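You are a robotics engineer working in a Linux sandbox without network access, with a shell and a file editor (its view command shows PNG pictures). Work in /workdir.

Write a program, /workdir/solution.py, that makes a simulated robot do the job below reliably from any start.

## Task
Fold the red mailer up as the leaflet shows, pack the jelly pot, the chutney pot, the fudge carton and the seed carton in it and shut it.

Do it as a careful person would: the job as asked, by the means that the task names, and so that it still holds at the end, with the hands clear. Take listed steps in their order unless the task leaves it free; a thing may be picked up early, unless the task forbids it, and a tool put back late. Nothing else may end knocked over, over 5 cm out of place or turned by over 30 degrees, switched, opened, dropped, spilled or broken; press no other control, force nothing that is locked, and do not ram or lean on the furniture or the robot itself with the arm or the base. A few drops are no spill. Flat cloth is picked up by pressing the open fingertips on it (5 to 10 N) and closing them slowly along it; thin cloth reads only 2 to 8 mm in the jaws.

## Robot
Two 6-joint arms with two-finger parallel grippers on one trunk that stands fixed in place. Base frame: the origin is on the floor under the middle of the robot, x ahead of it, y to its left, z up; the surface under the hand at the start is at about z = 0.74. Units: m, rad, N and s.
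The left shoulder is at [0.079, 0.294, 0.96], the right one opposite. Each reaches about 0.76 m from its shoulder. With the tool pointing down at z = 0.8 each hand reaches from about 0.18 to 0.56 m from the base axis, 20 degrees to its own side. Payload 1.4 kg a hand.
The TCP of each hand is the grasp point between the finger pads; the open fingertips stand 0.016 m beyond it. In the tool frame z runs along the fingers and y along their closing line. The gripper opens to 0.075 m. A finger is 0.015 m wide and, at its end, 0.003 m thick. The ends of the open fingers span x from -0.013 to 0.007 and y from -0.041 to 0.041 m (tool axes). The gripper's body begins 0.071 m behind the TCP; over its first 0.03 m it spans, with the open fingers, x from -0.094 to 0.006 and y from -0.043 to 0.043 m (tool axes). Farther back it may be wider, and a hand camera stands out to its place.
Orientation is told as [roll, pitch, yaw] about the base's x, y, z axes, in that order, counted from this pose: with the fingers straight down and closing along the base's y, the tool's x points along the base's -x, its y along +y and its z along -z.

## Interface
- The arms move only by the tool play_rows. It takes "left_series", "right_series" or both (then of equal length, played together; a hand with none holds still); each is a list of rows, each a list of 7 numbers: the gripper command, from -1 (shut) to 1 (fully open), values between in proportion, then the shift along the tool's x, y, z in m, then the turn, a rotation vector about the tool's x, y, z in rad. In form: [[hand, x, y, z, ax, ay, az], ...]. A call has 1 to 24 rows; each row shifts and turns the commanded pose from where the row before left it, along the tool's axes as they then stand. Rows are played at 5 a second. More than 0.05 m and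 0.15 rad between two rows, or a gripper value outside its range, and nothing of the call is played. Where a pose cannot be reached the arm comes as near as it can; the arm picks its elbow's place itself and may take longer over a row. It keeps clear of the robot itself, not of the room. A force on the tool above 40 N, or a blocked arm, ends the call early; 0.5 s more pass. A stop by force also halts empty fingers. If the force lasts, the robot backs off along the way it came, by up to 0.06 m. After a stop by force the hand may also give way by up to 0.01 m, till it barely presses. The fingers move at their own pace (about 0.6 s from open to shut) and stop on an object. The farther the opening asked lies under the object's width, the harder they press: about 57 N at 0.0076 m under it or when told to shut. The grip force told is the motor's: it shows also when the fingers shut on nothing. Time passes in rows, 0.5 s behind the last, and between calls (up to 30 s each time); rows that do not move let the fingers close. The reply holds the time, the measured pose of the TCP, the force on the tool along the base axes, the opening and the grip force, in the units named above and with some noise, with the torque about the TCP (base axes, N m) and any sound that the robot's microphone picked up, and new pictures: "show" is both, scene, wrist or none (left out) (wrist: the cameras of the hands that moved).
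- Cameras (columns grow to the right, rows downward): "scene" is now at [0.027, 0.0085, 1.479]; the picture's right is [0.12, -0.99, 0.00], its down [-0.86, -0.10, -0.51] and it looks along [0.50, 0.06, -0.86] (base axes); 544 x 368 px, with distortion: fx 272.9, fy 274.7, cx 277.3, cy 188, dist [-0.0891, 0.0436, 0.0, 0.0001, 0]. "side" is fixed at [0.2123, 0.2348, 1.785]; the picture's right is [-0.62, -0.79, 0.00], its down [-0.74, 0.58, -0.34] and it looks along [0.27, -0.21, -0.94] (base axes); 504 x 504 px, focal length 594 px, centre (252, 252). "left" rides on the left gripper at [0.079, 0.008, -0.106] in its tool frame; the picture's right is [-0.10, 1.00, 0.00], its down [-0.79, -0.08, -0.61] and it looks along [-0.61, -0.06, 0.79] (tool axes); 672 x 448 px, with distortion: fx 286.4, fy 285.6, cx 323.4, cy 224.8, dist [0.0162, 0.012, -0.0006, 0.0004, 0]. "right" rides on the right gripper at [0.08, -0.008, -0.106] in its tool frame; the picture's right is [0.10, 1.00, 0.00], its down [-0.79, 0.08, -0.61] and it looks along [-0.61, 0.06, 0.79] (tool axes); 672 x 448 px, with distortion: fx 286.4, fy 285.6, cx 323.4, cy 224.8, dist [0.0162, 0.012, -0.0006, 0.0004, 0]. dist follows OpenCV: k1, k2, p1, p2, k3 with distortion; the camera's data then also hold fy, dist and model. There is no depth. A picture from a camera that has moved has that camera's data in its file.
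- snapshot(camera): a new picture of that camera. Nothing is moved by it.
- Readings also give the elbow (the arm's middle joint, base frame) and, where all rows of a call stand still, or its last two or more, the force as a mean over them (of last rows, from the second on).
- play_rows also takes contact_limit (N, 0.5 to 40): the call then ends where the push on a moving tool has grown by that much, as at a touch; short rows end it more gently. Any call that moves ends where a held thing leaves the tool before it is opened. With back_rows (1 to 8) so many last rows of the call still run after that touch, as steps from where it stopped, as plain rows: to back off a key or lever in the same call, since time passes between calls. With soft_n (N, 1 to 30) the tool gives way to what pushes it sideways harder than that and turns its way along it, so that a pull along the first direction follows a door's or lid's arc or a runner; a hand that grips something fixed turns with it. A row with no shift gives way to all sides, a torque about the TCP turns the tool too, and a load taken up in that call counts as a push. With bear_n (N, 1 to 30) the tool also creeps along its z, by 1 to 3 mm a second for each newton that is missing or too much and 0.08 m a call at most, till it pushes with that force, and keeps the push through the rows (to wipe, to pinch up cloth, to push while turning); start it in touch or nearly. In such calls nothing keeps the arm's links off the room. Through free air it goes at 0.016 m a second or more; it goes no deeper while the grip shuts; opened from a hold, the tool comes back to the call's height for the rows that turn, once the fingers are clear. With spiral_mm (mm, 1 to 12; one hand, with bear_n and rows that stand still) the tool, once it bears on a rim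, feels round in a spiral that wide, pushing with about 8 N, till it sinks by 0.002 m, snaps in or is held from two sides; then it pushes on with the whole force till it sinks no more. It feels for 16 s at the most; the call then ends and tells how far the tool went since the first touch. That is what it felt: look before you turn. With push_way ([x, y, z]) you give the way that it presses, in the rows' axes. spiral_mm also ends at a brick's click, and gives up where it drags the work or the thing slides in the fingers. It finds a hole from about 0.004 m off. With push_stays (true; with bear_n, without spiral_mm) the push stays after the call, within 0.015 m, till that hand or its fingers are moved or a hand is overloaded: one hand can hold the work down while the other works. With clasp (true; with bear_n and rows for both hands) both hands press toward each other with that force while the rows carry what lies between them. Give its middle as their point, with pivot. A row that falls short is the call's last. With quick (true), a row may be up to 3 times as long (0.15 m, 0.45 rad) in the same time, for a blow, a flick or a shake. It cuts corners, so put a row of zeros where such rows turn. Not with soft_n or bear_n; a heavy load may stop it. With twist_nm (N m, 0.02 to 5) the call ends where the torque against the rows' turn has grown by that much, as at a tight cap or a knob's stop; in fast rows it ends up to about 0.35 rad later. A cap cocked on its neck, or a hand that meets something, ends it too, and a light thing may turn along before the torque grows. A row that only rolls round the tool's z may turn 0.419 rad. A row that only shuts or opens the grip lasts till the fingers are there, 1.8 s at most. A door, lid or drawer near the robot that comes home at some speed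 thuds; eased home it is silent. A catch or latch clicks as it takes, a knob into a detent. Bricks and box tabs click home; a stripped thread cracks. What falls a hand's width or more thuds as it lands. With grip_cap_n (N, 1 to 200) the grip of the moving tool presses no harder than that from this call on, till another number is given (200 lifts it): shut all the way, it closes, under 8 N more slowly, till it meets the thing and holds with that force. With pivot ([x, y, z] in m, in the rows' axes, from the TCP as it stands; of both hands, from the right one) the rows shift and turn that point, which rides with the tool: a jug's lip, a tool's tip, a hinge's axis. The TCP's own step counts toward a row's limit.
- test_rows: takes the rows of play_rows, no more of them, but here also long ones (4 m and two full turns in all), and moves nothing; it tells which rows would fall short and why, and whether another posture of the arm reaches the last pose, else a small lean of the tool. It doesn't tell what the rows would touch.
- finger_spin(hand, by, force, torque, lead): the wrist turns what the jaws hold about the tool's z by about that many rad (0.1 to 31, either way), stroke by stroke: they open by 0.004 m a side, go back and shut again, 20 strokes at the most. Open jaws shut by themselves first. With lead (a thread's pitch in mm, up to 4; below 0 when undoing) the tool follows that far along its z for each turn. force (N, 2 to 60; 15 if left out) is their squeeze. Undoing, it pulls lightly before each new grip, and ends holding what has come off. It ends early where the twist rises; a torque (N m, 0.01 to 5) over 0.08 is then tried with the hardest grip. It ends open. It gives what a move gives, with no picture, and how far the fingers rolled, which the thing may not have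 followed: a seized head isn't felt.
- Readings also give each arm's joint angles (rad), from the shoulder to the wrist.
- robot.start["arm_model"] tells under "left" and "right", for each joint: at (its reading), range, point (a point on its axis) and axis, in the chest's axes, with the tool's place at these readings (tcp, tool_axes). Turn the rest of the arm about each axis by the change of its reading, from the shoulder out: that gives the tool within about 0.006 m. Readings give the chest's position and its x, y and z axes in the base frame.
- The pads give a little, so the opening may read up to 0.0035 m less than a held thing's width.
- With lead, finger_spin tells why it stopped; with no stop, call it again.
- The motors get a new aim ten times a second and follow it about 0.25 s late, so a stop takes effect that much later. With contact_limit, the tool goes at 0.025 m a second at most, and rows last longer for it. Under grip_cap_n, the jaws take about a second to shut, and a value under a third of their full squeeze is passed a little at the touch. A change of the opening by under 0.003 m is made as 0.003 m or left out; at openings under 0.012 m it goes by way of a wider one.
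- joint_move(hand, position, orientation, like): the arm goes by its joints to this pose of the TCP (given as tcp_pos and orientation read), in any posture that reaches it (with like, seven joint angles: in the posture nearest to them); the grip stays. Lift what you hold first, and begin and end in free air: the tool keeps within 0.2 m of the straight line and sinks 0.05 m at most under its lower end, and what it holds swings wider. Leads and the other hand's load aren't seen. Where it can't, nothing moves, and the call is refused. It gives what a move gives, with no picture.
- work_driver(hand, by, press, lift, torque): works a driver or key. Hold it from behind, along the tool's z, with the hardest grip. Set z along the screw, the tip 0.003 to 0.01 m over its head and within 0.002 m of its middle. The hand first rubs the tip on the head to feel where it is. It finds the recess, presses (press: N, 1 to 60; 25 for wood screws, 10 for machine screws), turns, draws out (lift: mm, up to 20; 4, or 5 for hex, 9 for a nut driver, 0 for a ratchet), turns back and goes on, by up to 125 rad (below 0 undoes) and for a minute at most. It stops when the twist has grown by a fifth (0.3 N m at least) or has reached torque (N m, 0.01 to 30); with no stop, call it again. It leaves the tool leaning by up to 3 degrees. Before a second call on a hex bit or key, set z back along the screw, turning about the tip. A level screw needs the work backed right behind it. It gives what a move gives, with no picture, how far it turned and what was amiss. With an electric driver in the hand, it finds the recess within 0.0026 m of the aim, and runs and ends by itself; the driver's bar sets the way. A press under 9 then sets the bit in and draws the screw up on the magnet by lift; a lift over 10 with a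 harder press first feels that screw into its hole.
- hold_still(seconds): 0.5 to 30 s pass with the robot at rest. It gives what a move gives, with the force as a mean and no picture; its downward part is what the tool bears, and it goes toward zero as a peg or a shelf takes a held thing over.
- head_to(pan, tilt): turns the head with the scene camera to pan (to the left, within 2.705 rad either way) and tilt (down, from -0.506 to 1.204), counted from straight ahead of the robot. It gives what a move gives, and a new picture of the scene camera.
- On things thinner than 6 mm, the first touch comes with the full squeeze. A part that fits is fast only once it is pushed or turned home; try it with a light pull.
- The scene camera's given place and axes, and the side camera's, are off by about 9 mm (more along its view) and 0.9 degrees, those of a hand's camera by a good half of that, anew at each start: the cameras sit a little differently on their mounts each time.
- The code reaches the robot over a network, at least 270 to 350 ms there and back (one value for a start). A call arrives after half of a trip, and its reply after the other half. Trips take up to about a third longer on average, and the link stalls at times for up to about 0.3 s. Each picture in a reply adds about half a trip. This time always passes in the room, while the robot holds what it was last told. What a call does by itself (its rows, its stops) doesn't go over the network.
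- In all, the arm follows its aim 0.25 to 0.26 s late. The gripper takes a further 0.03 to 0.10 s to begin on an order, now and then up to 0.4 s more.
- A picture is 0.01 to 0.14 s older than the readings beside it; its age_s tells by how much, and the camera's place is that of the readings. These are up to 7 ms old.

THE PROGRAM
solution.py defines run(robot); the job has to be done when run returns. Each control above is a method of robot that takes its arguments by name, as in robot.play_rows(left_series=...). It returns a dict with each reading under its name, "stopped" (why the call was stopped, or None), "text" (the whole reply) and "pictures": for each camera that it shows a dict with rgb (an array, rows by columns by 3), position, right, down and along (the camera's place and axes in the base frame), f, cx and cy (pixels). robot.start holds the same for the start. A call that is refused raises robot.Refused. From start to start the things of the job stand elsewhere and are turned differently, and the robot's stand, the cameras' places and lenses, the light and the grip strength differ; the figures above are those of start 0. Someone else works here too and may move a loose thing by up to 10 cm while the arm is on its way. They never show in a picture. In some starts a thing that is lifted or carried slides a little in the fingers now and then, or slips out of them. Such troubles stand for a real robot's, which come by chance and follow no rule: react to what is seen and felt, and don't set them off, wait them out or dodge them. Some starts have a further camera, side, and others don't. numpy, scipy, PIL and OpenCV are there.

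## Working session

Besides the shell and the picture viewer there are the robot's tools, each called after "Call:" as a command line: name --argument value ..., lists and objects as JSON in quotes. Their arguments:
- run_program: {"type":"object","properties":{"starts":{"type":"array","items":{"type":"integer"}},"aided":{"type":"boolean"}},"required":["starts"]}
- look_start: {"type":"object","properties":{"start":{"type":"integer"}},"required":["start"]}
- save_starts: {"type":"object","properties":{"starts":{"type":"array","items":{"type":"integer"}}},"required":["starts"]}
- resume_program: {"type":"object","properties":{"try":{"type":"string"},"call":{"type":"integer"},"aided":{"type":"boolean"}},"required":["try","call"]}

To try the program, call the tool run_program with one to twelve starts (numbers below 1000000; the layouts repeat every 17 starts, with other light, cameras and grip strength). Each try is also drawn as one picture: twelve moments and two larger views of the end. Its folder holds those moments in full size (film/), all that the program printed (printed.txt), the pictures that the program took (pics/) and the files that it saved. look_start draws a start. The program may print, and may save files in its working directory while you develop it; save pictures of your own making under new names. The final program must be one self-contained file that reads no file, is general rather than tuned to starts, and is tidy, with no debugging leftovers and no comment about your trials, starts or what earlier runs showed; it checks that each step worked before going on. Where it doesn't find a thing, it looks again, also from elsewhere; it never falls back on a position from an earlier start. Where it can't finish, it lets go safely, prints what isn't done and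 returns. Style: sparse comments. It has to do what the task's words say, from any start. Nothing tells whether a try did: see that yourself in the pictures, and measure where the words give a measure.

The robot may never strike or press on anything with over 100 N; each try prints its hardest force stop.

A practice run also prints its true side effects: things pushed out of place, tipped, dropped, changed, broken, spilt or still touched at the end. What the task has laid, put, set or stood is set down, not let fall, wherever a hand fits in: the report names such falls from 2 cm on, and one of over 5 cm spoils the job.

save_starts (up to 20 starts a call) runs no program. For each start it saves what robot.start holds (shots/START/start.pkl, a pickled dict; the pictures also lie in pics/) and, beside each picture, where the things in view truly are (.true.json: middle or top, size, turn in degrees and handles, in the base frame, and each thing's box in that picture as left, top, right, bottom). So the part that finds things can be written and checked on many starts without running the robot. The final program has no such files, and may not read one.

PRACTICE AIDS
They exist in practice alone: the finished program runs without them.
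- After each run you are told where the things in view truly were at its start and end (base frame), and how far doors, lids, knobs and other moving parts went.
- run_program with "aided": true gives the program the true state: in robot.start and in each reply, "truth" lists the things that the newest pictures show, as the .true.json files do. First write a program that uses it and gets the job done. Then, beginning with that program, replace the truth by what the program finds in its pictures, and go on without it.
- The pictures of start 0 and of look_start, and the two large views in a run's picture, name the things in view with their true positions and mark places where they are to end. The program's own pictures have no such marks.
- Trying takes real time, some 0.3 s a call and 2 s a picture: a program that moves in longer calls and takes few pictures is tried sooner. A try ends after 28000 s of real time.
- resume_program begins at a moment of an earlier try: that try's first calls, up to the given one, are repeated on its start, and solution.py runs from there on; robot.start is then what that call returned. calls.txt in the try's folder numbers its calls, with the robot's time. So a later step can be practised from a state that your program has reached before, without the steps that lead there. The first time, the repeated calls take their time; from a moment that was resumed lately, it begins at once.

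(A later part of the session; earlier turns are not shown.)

View /workdir/tmp/a.png

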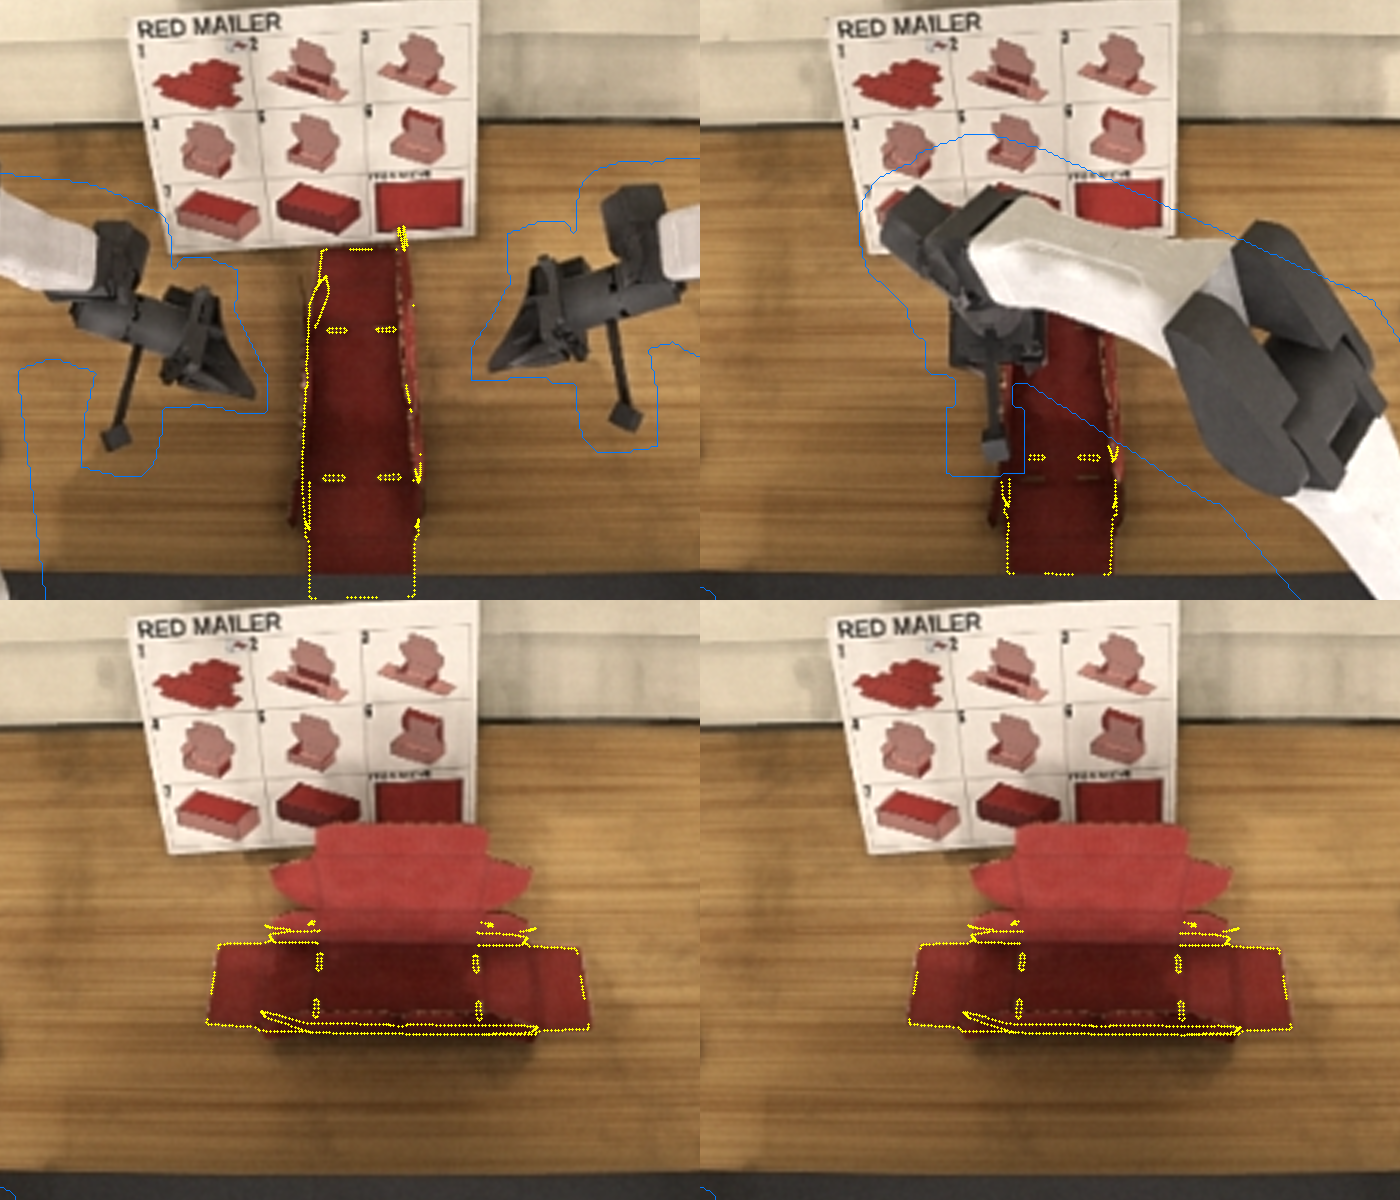

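```bash
cd /workdir && ls && wc -l src/*.py && cat exp/y4.py
```

```text
__pycache__
cal.py
cal2.py
dev.py
exp
final_069.py
geo.py
lg
mark
marks
mk.sh
mk2.sh
mkfinal.sh
mont.py
pics
rect.py
runs
shots
solution.py
src
src_v1
src_v2a
src_v2b
src_v3a
src_v3b
src_v3c
src_v3d
src_v3e
src_v3f
start0
t1.py
t2.py
t3.py
tips.py
tmp
   129 src/debug.py
    88 src/drag.py
   189 src/fold.py
   169 src/goods.py
   183 src/job.py
   116 src/kin.py
   162 src/lid.py
    17 src/main.py
   124 src/model.py
   153 src/motion.py
    42 src/pack.py
   125 src/plan.py
   131 src/scene.py
   294 src/track.py
   285 src/walls.py
    84 src/xlib.py
  2291 total


class T(Truthful, Closing): pass
UPTO = None
FALLBACK = False
def run(robot):
    j = begin(T, robot); L, R = 'left', 'right'
    def cal(): j.calibrate(); j.robot.set_gauge(j.box)
    stages(j, [('cal', cal), ('room', j.make_room), ('drag', j.drag), ('ends', j.end_walls), ('ears', j.ears),
               ('sideL', lambda: j.side_wall(L, j.hold_ear)), ('sideR', lambda: j.side_wall(R, j.hold_side)),
               ('pack', j.pack_all), ('flaps', j.fold_lid_flaps), ('shut', j.shut_lid), ('end', lambda: 0)], UPTO)
```

```bash
cd /workdir && cat src/walls.py
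```

```text
def side_of(hand):
    """With the lid away from the robot: the sign of u on this hand's side, and that side's letter."""
    return (-1, 'L') if hand == 'left' else (1, 'R')


def slant(s, lean, forward):
    """Fingers that come from the mailer's side s and from its front, by these angles."""
    return -s * U * np.tan(np.radians(lean)) + V * np.tan(np.radians(forward)) - UP


def from_behind(stroke, angle):
    """A stroke from the last of its stages on that is well short of a flap at this angle."""
    return stroke[max(0, sum(stage[0] < angle - 32 for stage in stroke) - 1):]


# A stroke at an ear: its angle, and the slant of the fingers there.
BACK_EAR_OUT = ((-25, 48, 0), (5, 48, 0), (30, 48, 10), (60, 48, 25), (80, 48, 40), (95, 48, 45))
BACK_EAR_IN = ((20, 45, 35), (45, 40, 32), (70, 35, 28), (90, 30, 28), (112, 25, 28), (133, 20, 28), (152, 20, 28))
FRONT_EAR = ((-45, 30, 15), (-20, 30, 15), (0, 30, 15), (22, 30, 12), (45, 30, 8), (68, 28, 5), (90, 25, 3), (112, 22, 0), (133, 20, 0), (152, 20, 0))


HOME = vec(.405, 0, TABLE)


class Walls(Folding):
    """Turns the ears in and rolls the side walls over them, with the lid away from the robot."""

    def pinch(self, hand, part, tip, along, camera, force=6, gap=.045):
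        """Takes hold of an upright part from above and presses the mailer down by it."""
        if self.holds.get(OTHER[hand]) in ('front', 'ear'):
            self.aside(OTHER[hand])
        self.approach(hand, lambda: (*self.pose(tip + UP * .05, along, camera), gap))
        a, at = self.arms, self.pose(tip, along, camera)
        a.move(hand, self.pose(tip + UP * .045, along, camera))
        a.settle(hand)
        a.move(hand, at, step=.02)
        self.holds[hand] = part
        a.move(hand, *[(*at, g) for g in (.012, .012, 0, 0, 0)], self.finger(hand, tip, along, camera, -UP * force))
        say(self, 'pinch', [hand])  #D
        self.check_hold(hand)

    def check_hold(self, hand):
        if not .0008 < self.arms.opening(hand) < .013:
            raise Mishap(f'the {hand} hand has no hold')

    def hold_front(self, hand):
        s, _ = side_of(hand)
        if self.holds.get(hand) != 'front':
            u, z, lean, gap = (.048, .04, 45, .03) if self.packed else (.055, .027, 33, .045)
            self.pinch(hand, 'front', vec(s * u, -.0605, z), slant(s, lean, 0), s * U, 6.5, gap)
            self.look(dict(front=89))

    def hold_ear(self, hand):
        """Takes a back ear and stands the back wall upright by it; a leaning wall's ear would block the side wall."""
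        s, letter = side_of(hand)

        def grip(back):
            tip, _ = self.on_panel('bear' + letter, (s * .136, .087, CARD / 2), back=back, **{'bear' + letter: 90})
            return tip, rx(back - 90) @ slant(s, 0, 49), -V

        if self.holds.get(hand) != 'ear':
            self.aside(OTHER[hand])
            self.pinch(hand, 'ear', *grip(min(self.box.ang['back'], 82)), force=0)
            self.arms.move(hand, self.finger(hand, *grip(91.5), -UP * 10), step=.01, turn=.06)
            say(self, 'ear held', [hand])  #D
            self.look(dict(back=90))
        if self.box.ang['back'] + self.box.ang['lid'] > 87:
            self.lean_lid(OTHER[hand])

    def hold_side(self, hand):
        if self.holds.get(hand) != 'side':
            self.pinch(hand, 'side', vec(side_of(hand)[0] * .0995, -.01, .032), slant(0, 0, 28), -V, force=8)
            self.look()

    def turn(self):
        """Takes the mailer by its front wall and turns its lid away from the robot."""
        a, hand = self.arms, 'left' if cd(self.box.yaw) > 0 else 'right'
        s, _ = side_of(hand)
        tip, turn, way = vec(0, -.061, .027), (slant(s, 18, 0), s * U), []
        self.aside()
        self.pinch(hand, 'front', tip, *turn, force=0)
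        m = self.box
        for f in np.linspace(0, 1, 9):
            self.box = m.moved(*(HOME - m.o)[:2] * f ** 3, f * wrap(-90 - m.yaw, 180))
            way.append(self.pose(tip + UP * .002, *turn))
        try:
            a.move(hand, *way, self.pose(tip, *turn), turn=.08)
        finally:
            closing = a.pose(hand)[1] @ way[0][1].T
            yaw = m.yaw + np.degrees(np.arctan2(closing[1, 0], closing[0, 0]))
            self.box = Mailer((*(a.point(hand) - rz(yaw) @ tip)[:2], TABLE), yaw, m.ang)
        say(self, 'turned', [hand])  #D
        self.aside()

    def face_robot(self, within=.02, **angles):
        self.until(lambda: np.linalg.norm((self.box.o - HOME)[:2] * (1, .6)) < within and abs(wrap(self.box.yaw + 90, 180)) < 400 * within,
                   self.turn, 'the mailer does not come into place', angles)

    def keep_in_place(self, within=.03):
        if not self.holds:
            self.face_robot(within)

    def ear(self, hand, name, camera, stroke, seconds):
        a, (s, _), t = self.arms, side_of(hand), 1 if name[0] == 'b' else -1
        self.keep_in_place()
        self.hold_front(OTHER[hand])
        stages = [(angle, slant(s, lean, forward), camera) for angle, lean, forward in from_behind(stroke, self.box.ang[name])]

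        def beside(stage, r, z):
            return self.at_flap(hand, name, (s * (.1 + r), t * (.059 + z)), *stage)

        self.travel(hand, beside(stages[0], .08, .05))
        a.move(hand, beside(stages[0], .075, .025), beside(stages[0], .035, .025))
        a.settle(hand)
        self.bend(hand, name, (s * .135, t * .084), 1.7, stages[1:], seconds)
        last = next(stage for stage in stages if stage[0] > stages[-1][0] / 2 - 22)
        p, R, _ = beside(last, .075, .06)
        a.move(hand, beside(last, .06, .035), (p, R), (p + self.box.R @ vec(s * .035, 0, .01), R), step=.02)

    def ears(self):
        self.face_robot(front=86, back=77)
        for hand in ('right', 'left'):
            s, letter = side_of(hand)
            for name, least, camera, stroke, seconds in (('bear' + letter, 36, -V, BACK_EAR_OUT, 2), ('bear' + letter, 76, s * U, BACK_EAR_IN, 5),
                                                         ('fear' + letter, 76, s * U, FRONT_EAR, 5)):
                self.fold(name, least, lambda: self.ear(hand, name, camera, stroke, seconds), {name: .57 * stroke[-1][0]})

    def lean_lid(self, hand):
        """Leans the lid back, out of the way of the side flaps. It pushes near the held ear, or the mailer would swing."""
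        a, (s, _) = self.arms, side_of(hand)

        def at(angle, r=.145):
            u = -s * min(.05, .04 + angle / 400)
            return self.finger(hand, vec(u, .0575 + r * sd(angle), .06 + r * cd(angle)), slant(s, 45, 38), s * U / 2 - V)

        self.travel(hand, at(-25, .16))
        a.move(hand, *[at(x) for x in (-12, 0, 19, 38)], step=.02)
        self.wait(3)
        say(self, 'leant')  #D
        a.move(hand, at(20), at(0), at(-15, .16), step=.025)
        self.look(dict(lid=-14))
        if self.box.ang['back'] + self.box.ang['lid'] > 87:
            raise Mishap('the lid does not lean back')

    def tipped(self, pose, out, angle):
        """A holding hand's pose with the mailer's side `out` raised by that angle."""
        m = self.box
        turn, pivot = rotv(m.R @ np.cross(out, UP) * np.radians(angle)), m.world(-out * .16)
        return pivot + turn @ (pose[0] - pivot) + UP * .004, turn @ pose[1]

    def bent(self, letter):
        return max(0, self.box.ang['top' + letter] + self.box.ang['inner' + letter])

    def inner_finger(self, hand, tip, tilt, gap, force=0 * U, forward=28):
        return self.pushing(hand, self.pad(side_of(hand)[0] * U, -V, tip, tilt, gap, forward, -1), tip, force)

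    def raise_side(self, hand):
        """Stands a side flap up. The holding hand tips the mailer a little, so that a finger gets under the flap."""
        a, holder, (s, letter) = self.arms, OTHER[hand], side_of(hand)
        out, bent = s * U, self.bent(letter)

        def low(u, z=.011):
            return self.inner_finger(hand, out * u + UP * z, 48, 0, forward=10)

        self.travel(hand, low(.25, .04))
        a.move(hand, low(.245))
        a.settle(hand)
        if self.box.ang['outer' + letter] < 18:
            down, level = a.aim[holder], a.pose(holder)
            a.move(holder, level, *[self.tipped(level, out, 5.5)] * 2, step=.01)
            say(self, 'tipped')  #D
            try:
                a.move(hand, low(.205), step=.012)
            finally:
                a.move(holder, level, down, step=.01)
            say(self, 'down')  #D
            self.look({'outer' + letter: 7})
        a.move(hand, *[self.inner_finger(hand, behind(out, .103, .1 - bent / 4000, x * (1 + bent / 270), .005), 48 - x / 20, x / 90 * .04,
                                         1.3 * (UP * cd(x) - out * sd(x)), 10 + x / 5) for x in range(15, 91, 15)], step=.012)
        self.look({'outer' + letter: 85, **({} if bent > 15 else {'top' + letter: 8, 'inner' + letter: 7})})
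        say(self, 'upright', [hand])  #D

    def raise_side_again(self, hand):
        """Stands up a side wall that has sprung open."""
        s, letter = side_of(hand)

        def at(angle, r=.05, force=0.):
            tip = behind(s * U, .103, r, angle, .003)
            return self.pushing(hand, self.pad(s * U, -V, tip, min(55, 69 - .45 * angle), OPEN, 10 + angle / 5), tip, force * (UP * cd(angle) - s * U * sd(angle)))

        start = min(self.box.ang['outer' + letter], 50) - 10
        p, R, gap = at(start)
        self.travel(hand, (p - R[:, 2] * .07, R, gap))
        self.arms.move(hand, *[at(start + f * (90 - start), force=3.5 * f) for f in np.linspace(0, 1, 5)], step=.012)
        self.look({'outer' + letter: 90})
        say(self, 'upright', [hand])  #D

    def roll_side(self, hand):
        """Rolls the inner wall over with one finger, squeezes it against the outer wall and strokes it down. True if the two met."""
        a, (s, letter) = self.arms, side_of(hand)
        out, bent = s * U, self.bent(letter)

        def rolled(bend, tilt, gap, push):
            tip = (out * (.103 - .0068 * sd(bend / 2) - .038 * sd(bend) + .003 * cd(bend))
                   + UP * (.0597 + .0068 * cd(bend / 2) + .038 * cd(bend) + .003 * sd(bend)))
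            return self.inner_finger(hand, tip, tilt, gap, -push * UP * sd(bend) - out * max(push * cd(bend), 3.5 * (bent > 50)))

        def astride(z, tilt, gap, force=0 * U):
            tip = out * .1045 + UP * z
            return self.pushing(hand, self.pad(out, -V, tip, tilt, gap, 28), tip, force)

        a.move(hand, *[rolled(*x) for x in ((22, 42, .055, 3), (45, 40, .06, 3), (68, 35, .06, 3), (90, 30, .058, 3),
                                            (112, 18, .049, 4), (135, 6, .04, 6)) if x[0] > min(bent - 25, 80)], step=.008)
        say(self, 'rolled', [hand])  #D
        for down in (3, 6, 9):
            a.move(hand, astride(.024, 0, .032, -UP * down), *[astride(.016, 0, .028, -UP * down)] * 2, step=.006)
            say(self, 'deep', [hand])  #D
            u, _, z = self.box.local(a.point(hand))
            if z < .018 and s * u < .11:
                break
        else:
            raise Mishap('the inner wall does not go down')
        self.holds[hand], clicks = 'side', a.clicks
        squeeze = [astride(.014, tilt, gap) for tilt, gap in ((0, .028), (4, .022), (9, .016), (9, .011), (4, 0), (0, 0))]
        for _ in range(3):
            for pose in squeeze:
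                a.move(hand, pose, pose, grip_cap_n=200)
                say(self, f'squeeze {pose[2]}', [hand])  #D
            p, R = a.pose(hand)
            with suppress(Mishap):
                a.move(hand, *[(*loaded(hand, p, R, p, self.box.R @ unit(slant(0, 0, 18)) * 22), 0)] * 3, step=.008, grip_cap_n=10)
            self.wait(2)
            say(self, 'dragged', [hand])  #D
            if a.clicks > clicks or not .005 < a.opening(hand) < .012:
                break
            squeeze = [(*a.pose(hand), gap) for gap in (0, .014)] + [astride(.022, 0, gap) for gap in (.014, .014, 0, 0)]
        squeezed = .005 < a.opening(hand) < .012
        self.let_go(hand, .075)
        return squeezed

    def seat(self, hand):
        """Presses the tabs home. True if the wall's top bore the push."""
        s, _ = side_of(hand)
        self.press(hand, vec(s * .0945, -.008, .0625), slant(s, 10, 8), s * U, force=21)
        self.wait(1)
        say(self, 'seated', [hand])  #D
        height = self.box.local(self.arms.point(hand))[2]
        self.let_go(hand, .1 - height)
        return height > .05

    def side_wall(self, hand, hold):
        a, (_, letter) = self.arms, side_of(hand)
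        clicks, presses, names = a.clicks, [], [panel + letter for panel in ('outer', 'top', 'inner')]
        shut, sprung = dict(zip(names, (90, 82, 98))), dict(zip(names, (58, 38, 66)))

        def stands():
            return a.clicks > clicks or (names[1] in self.known and self.box.ang[names[0]] > 74)

        def roll():
            self.keep_in_place()
            hold(OTHER[hand])
            if not stands():
                if names[1] in self.known:
                    del self.known[names[1]], self.known[names[2]]
                    self.look(sprung)
                lift, least = (self.raise_side, 48) if self.bent(letter) < 60 else (self.raise_side_again, 72)
                lift(hand)
                if self.box.ang[names[0]] < least or abs(self.box.local(a.point(hand))[0]) > .143:
                    raise Mishap('the side flap has not come up')
                squeezed = self.roll_side(hand)
                self.look(shut, sprung)
                if squeezed and self.box.ang[names[0]] > 74:
                    self.known.update(zip(names[1:], (86, 94)))
                say(self, 'let go', [hand])  #D
            if stands():
                presses.append(self.seat(hand))

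        self.until(lambda: stands() and (a.clicks > clicks or sum(presses) > 1), roll, 'a side wall does not lock', shut, sprung, tries=5)
        self.known.update(zip(names, (89.6, 86, 94)), **dict.fromkeys(('front', 'back', 'fear' + letter, 'bear' + letter), 89.4))

    def side_walls(self):
        self.side_wall('left', self.hold_ear)
        self.side_wall('right', self.hold_side)
```

```bash
cd /workdir && cat src/job.py src/motion.py
```

```text
OTHER = {'left': 'right', 'right': 'left'}
# The fingertips' x, y toward the hand's side and height; where the fingers come from (0: that side, 90: the robot),
# their tilt, and where the camera points.
ASIDE = (.24, .54, .22, 150, 12, 150)
SURVEY = ((.33, .17, .19, 0, 0, 90), (.42, .2, .17, 20, 15, 0), (.4, .2, .1, 0, 40, 0), (.42, -.02, .11, 10, 45, 0),
          (.38, 0, .1, 20, 15, 10), (.36, .15, .12, 45, 30, 45), (.43, -.03, .12, 70, 35, 70), (.41, .03, .1, 90, 28, 90),
          (.38, .13, .11, 90, 25, 90), (.37, .16, .09, 0, 45, 90), (.44, .14, .1, 10, 25, 60), (.27, .2, .1, 10, 10, 10))


def leaning(out, tilt):
    """The direction of fingers that come from the side `out`, tilted from the vertical."""
    return -out * sd(tilt) - UP * cd(tilt)


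def stance(hand, x, y, z, source, tilt, camera):
    out, camera = [vec(-sd(a), SIDE[hand] * cd(a), 0) for a in (source, camera)]
    return tool(vec(x, SIDE[hand] * y, TABLE + z), leaning(out, tilt), camera)


class Job:
    def __init__(self, robot):
        self.robot, self.arms = robot, Arms(robot)
        self.box, self.table, self.goods, self.packed, self.holds = None, None, {}, {}, {}
        self.known = {'base': 0.}

    def view(self, camera):
        return View(camera, self.robot.snapshot(camera=camera)['pictures'][camera], self.arms)

    def wait(self, seconds):
        self.arms.note(self.robot.hold_still(seconds=seconds))

    def pose(self, tip, along, camera, at=TIP):
        """A hand pose given in the mailer's frame."""
        m = self.box
        return tool(m.world(tip), m.R @ np.asarray(along, float), m.R @ np.asarray(camera, float), at)

    def space(self, hand, gap=None, without=(), load=()):
        a, other = self.arms, OTHER[hand]
        things = {name: good_solid(name, *place) for name, place in self.goods.items()}
        things.update(panel_solids(self.box) if self.box else {})
        solids = [TOP, TRUNK, *NEIGHBOURS] + [solid for name, solid in things.items() if name not in without]
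        solids += [leaflet_solid(self.table.foot)] if self.table else []
        solids += arm_solids(other, a.joints(other), a.opening(other)) if other not in without else []
        return Space(hand, a.opening(hand) if gap is None else gap, solids, load)

    def travel(self, hand, pose, **known):
        """Takes the hand to a pose round all that stands in the way. Its fingers close first, or open last."""
        self.let_go(hand)
        a, carrying = self.arms, 'load' in known
        gap = min(a.gap[hand], pose[2]) if len(pose) > 2 else a.gap[hand]
        corners = self.space(hand, None if carrying else gap, **known).route(a.joints(hand), ik(hand, *pose[:2])[0])
        if corners is None:
            raise Mishap(f'the {hand} hand finds no free way')
        way = [(*p, gap) for p in [a.aim[hand]] * int(gap < a.gap[hand] - .02) + a.swing(hand, *corners)]
        a.move(hand, *way, *[pose] * (3 if len(pose) > 2 and pose[2] > gap + .003 else 1), carrying=carrying)

    def let_go(self, hand, by=.065):
        """Takes a hand off the part of the mailer that it holds, if any."""
        a, part = self.arms, self.holds.pop(hand, None)
        p, R = a.pose(hand)
        if part == 'base':
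            a.move(hand, a.raised(hand, .004), a.raised(hand, by), step=.02)
        elif part:
            a.move(hand, (p, R), *[(p, R, .032)] * 2)
            a.move(hand, (p - R[:, 2] * by, R), step=.02, grip_cap_n=200)

    def withdraw(self):
        """Takes the hands back the way they came, a holding hand last, and aside."""
        a = self.arms
        for hand in sorted(SIDE, key=self.holds.__contains__):
            with suppress(Mishap):
                if hand in self.holds:
                    self.let_go(hand)
                else:
                    a.move(hand, a.raised(hand, .004), *a.trail[hand][::-1], step=.02)
                a.move(hand, *[a.raised(hand, .01)] * 2, grip_cap_n=200)
                a.align(hand)
        with suppress(Mishap):
            self.aside()

    def until(self, done, act, failure, *guesses, tries=3):
        """Repeats a step till it is seen to be done. Guesses: the hinge angles that it should leave, or else might."""
        for left in range(tries, -1, -1):
            try:
                if done():
                    return
                if left:
                    act()
                    if guesses:
                        self.look(*guesses)
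            except Mishap as mishap:
                print(f'Trying again: {mishap}')
                print('   at', ' '.join(f'{f.name}:{f.lineno}' for f in __import__('traceback').extract_tb(mishap.__traceback__)[1:]))  #D
                self.withdraw()
                self.look(*guesses, {})
        raise Trouble(failure)

    def views(self):
        near = [hand for hand in SIDE if np.linalg.norm(self.arms.point(hand) - self.box.o) < .4]
        return [self.view(camera) for camera in ['scene'] + near]

    def look(self, *guesses):
        """Follows the mailer in new pictures. A half raised lid may tip it backward."""
        m = Mailer(self.box.o, self.box.yaw, {**self.box.ang, **self.known})
        guesses = [{name: a for name, a in g.items() if name not in self.known} for g in guesses or [{}]]
        if not self.holds:
            guesses += [{**g, 'base': 32} for g in guesses if 20 < g.get('back', m.ang['back']) < 42]
        self.box = track(m, self.views(), guesses, self.known)

    def approach(self, hand, pose):
        """Travels to pose(), which goes by the mailer, and makes sure that the mailer has not been moved meanwhile."""
        for _ in range(3):
            before = self.box
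            self.travel(hand, pose())
            self.look()
            if np.linalg.norm(self.box.o - before.o) < .012:
                return
        raise Mishap('the mailer does not stay in its place')

    def look_at_blank(self):
        views = self.views()
        for guess in (self.box, find_blank(views[0]) or self.box):
            m = fit(guess, views[:1], dict(x=.04, y=.04, yaw=15), (30, 16, 8, 4))
            m = fit(m, views, dict(x=.01, y=.01, yaw=3))
            print('blank', m.share)  #D
            if m.share > .4:
                self.box = m
                return
        self.aside()
        view = self.overview()
        self.box = fit(self.box, [view], dict(x=.02, y=.02, yaw=4))

    def aside(self, *hands):
        left = list(hands or SIDE)
        for hand in left * 3:
            if hand in left:
                try:
                    self.travel(hand, stance(hand, *ASIDE))
                    left.remove(hand)
                except Mishap:
                    print('no way aside', hand)  #D
                    with suppress(Mishap):
                        self.arms.move(hand, self.arms.raised(hand, .04), step=.015)
        if left:
            raise Mishap(f'the {left[0]} hand cannot get out of the way')

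    def overview(self):
        """Finds the flat blank and the table with the head's camera."""
        for pan, tilt in ((0, 1.), (.3, 1.1), (-.3, .85)):
            self.robot.head_to(pan=pan, tilt=tilt)
            view = self.view('scene')
            blank = find_blank(view)
            if blank:
                self.box, self.table = blank, Table(view)
                return view
        raise Trouble('the flat mailer is not to be seen')

    def calibrate(self):
        """Finds the errors of arms and cameras from many views of the flat blank."""
        self.aside()
        for _ in range(3):
            views, before = [self.overview()], self.box
            for hand in SIDE:
                for place in SURVEY:
                    pose = (*stance(hand, *place), OPEN)
                    if self.space(hand, OPEN).room(pose) > .005:
                        self.travel(hand, pose)
                        views.append(self.view(hand))
                self.aside(hand)
            views.append(self.overview())
            if np.linalg.norm(self.box.o - before.o) > .012 or abs(wrap(self.box.yaw - before.yaw, 180)) > 5:
                continue
            tips = {hand: fingertips([v for v in views if v.name == hand]) for hand in SIDE}
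            tips = {hand: px for hand, px in tips.items() if px is not None}
            self.box = fit(self.box, views, dict(x=.03, y=.03, yaw=4), (48, 32, 20, 12, 6, 3), tips)
            for hand in SIDE:
                self.arms.anew(hand)
            if self.box.share > .45:
                self.table = Table(views[-1])
                return
        raise Trouble('the cameras do not agree on where the mailer is')


TIP = vec(0, 0, .016)
OPEN = .075
PLAY = np.radians([.18, .04, .03, .03, .05, .07])
LEAD = np.radians([.17, .6, .4, .28, .37, .3]) + PLAY


def sd(deg):
    return np.sin(np.radians(deg))


def cd(deg):
    return np.cos(np.radians(deg))


def tool(tip, along, camera, at=TIP):
    """The TCP pose that puts the hand's point `at` on tip, with the fingers along and the camera toward camera."""
    z = unit(along)
    x = unit(camera - z * (z @ camera))
    R = np.c_[x, np.cross(z, x), z]
    return tip - R @ at, R


class Trouble(Exception):
    """The job cannot go on."""


class Mishap(Trouble):
    """A step went wrong and may be tried again."""


class Arms:
    """Plays ways, lists of (position, axes) or (position, axes, opening), leading each joint by its friction."""

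    def __init__(self, robot):
        self.robot, self.now, self.clicks = robot, robot.start, 0
        self.aim, self.sent, self.lead, self.trail = {}, {}, {}, {hand: [] for hand in SIDE}
        for hand in SIDE:
            self.anew(hand)
        self.gap = {h: min(OPEN, self.opening(h)) for h in SIDE}

    def anew(self, hand):
        self.lead[hand] = np.zeros(6)
        self.aim[hand], self.sent[hand] = self.pose(hand), self.reading(hand)

    def note(self, reply):
        self.now = reply
        self.clicks += str(reply.get('heard')).count('click')

    def reading(self, hand):
        return (np.array(self.now[hand + '_tcp_pos'], float),
                Rot.from_euler('xyz', self.now[hand + '_orientation']).as_matrix() @ R0)

    def joints(self, hand):
        return ik(hand, *self.reading(hand), off=AS_TOLD)[0] - PLAY * self.lead[hand] / LEAD

    def pose(self, hand):
        return fk(hand, self.joints(hand))

    def point(self, hand, at=TIP):
        p, R = self.pose(hand)
        return p + R @ at

    def opening(self, hand):
        return self.now[hand + '_finger_gap']

    def _steps(self, ways, step, turn):
        at = {h: (*self.aim[h], self.gap[h]) for h in ways}
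        out = {h: [] for h in ways}
        for k in range(max(len(w) for w in ways.values())):
            to = {h: (*w[min(k, len(w) - 1)], at[h][2])[:3] for h, w in ways.items()}
            spin = {h: logr(at[h][1].T @ to[h][1]) for h in ways}
            low = any((p + R @ TIP)[2] < TABLE + .035 for p, R, _ in to.values())
            most = min(step, .017) if low else step
            n = max(max(np.linalg.norm(to[h][0] - at[h][0]) / most, np.linalg.norm(spin[h]) / turn) for h in ways)
            n = max(1, int(np.ceil(n - 1e-6)))
            for h in ways:
                (p, R, _), (p1, R1, gap) = at[h], to[h]
                a, b = p + R @ TIP, p1 + R1 @ TIP
                for f in np.arange(1, n + 1) / n:
                    Rf = R @ rotv(spin[h] * f)
                    out[h].append((a + (b - a) * f - Rf @ TIP, Rf, gap))
            at = to
        return out

    def _row(self, hand, p, R, gap):
        q = ik(hand, p, R)[0]
        self.lead[hand] = np.clip(self.lead[hand] + np.clip(2 * (q - ik(hand, *self.aim[hand])[0]), -LEAD, LEAD), -LEAD, LEAD)
        (p0, A), (p1, B) = self.sent[hand], fk(hand, q + self.lead[hand], off=AS_TOLD)
        shift, spin = [v * min(1, most / (np.linalg.norm(v) + 1e-9)) for v, most in ((A.T @ (p1 - p0), .049), (logr(A.T @ B), .148))]
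        self.aim[hand], self.gap[hand], self.sent[hand] = (p, R), gap, (p0 + A @ shift, A @ rotv(spin))
        return [float(a) for a in (np.clip(2 * gap / OPEN - 1, -1, 1), *shift, *spin)]

    def play(self, ways, step=.033, turn=.125, carrying=False, **options):
        steps, k = self._steps(ways, step, turn), 0
        while k < len(next(iter(steps.values()))):
            series = {h + '_series': [self._row(h, *r) for r in rows[k:k + 24]] for h, rows in steps.items()}
            self.note(self.robot.play_rows(**series, **options))
            k += 24
            why = self.now['stopped'] or 'out of reach' * ('out of reach' in self.now['text'])
            if why:
                for h in SIDE:
                    if h in ways or f'({h} hand)' in why:
                        self.anew(h)
                emptied = re.search(r'in row (\d+)[^:]*: the held thing left', why)
                if carrying or not emptied:
                    raise Mishap(why.split(';')[0])
                k += int(emptied[1]) - 25
        for h in ways:
            self.trail[h].append((*self.pose(h), self.gap[h]))

    def align(self, hand):
        """Takes the place where the hand hangs in free air for the one that it was sent to."""
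        self.aim[hand], self.sent[hand] = self.pose(hand), fk(hand, self.joints(hand) + self.lead[hand], off=AS_TOLD)

    def settle(self, hand, within=.002, **options):
        """Makes up, in free air, for what the hand stands off its aim."""
        for _ in range(2):
            p, R = self.aim[hand]
            if np.linalg.norm(p + R @ TIP - self.point(hand)) > within:
                self.align(hand)
                self.move(hand, (p, R), (p, R), **options)

    def move(self, hand, *way, **options):
        self.play({hand: list(way)}, **options)

    def swing(self, hand, *corners):
        """A way through sets of joint angles, along which the joints turn evenly."""
        q0, way, self.trail[hand] = ik(hand, *self.aim[hand])[0], [], []
        for q1 in corners:
            Q = np.linspace(q0, q1, 9)
            p, R = fk(hand, Q)
            steps = np.linalg.norm(np.diff(p, axis=0), axis=1) / .031, [np.linalg.norm(logr(A.T @ B)) / .12 for A, B in zip(R, R[1:])]
            way += list(zip(*fk(hand, np.linspace(q0, q1, int(8 * np.max(steps)) + 2)[1:]))) + [fk(hand, q1)]
            q0 = q1
        return way

    def raised(self, hand, by):
        p, R = self.pose(hand)
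        return p + UP * by, R

    def lacking(self, hand, tip):
        """The force that would bring the fingertips from where they are to tip."""
        J = jacobian(hand, self.joints(hand), self.point(hand))[:3]
        return np.linalg.solve(J / KP @ J.T + np.eye(3) / 1500, tip - self.point(hand))

    def push(self, hand):
        """The force that the fingertips put on things, from how far the joints lag."""
        q = self.joints(hand)
        trust = 1 / vec(.45, 1.2, .6, .07, .07, .05)
        J = jacobian(hand, q, self.point(hand))[:3].T * trust[:, None]
        return np.linalg.lstsq(J, KP * (ik(hand, *self.sent[hand], off=AS_TOLD)[0] - self.lead[hand] - q) * trust, rcond=None)[0]
```

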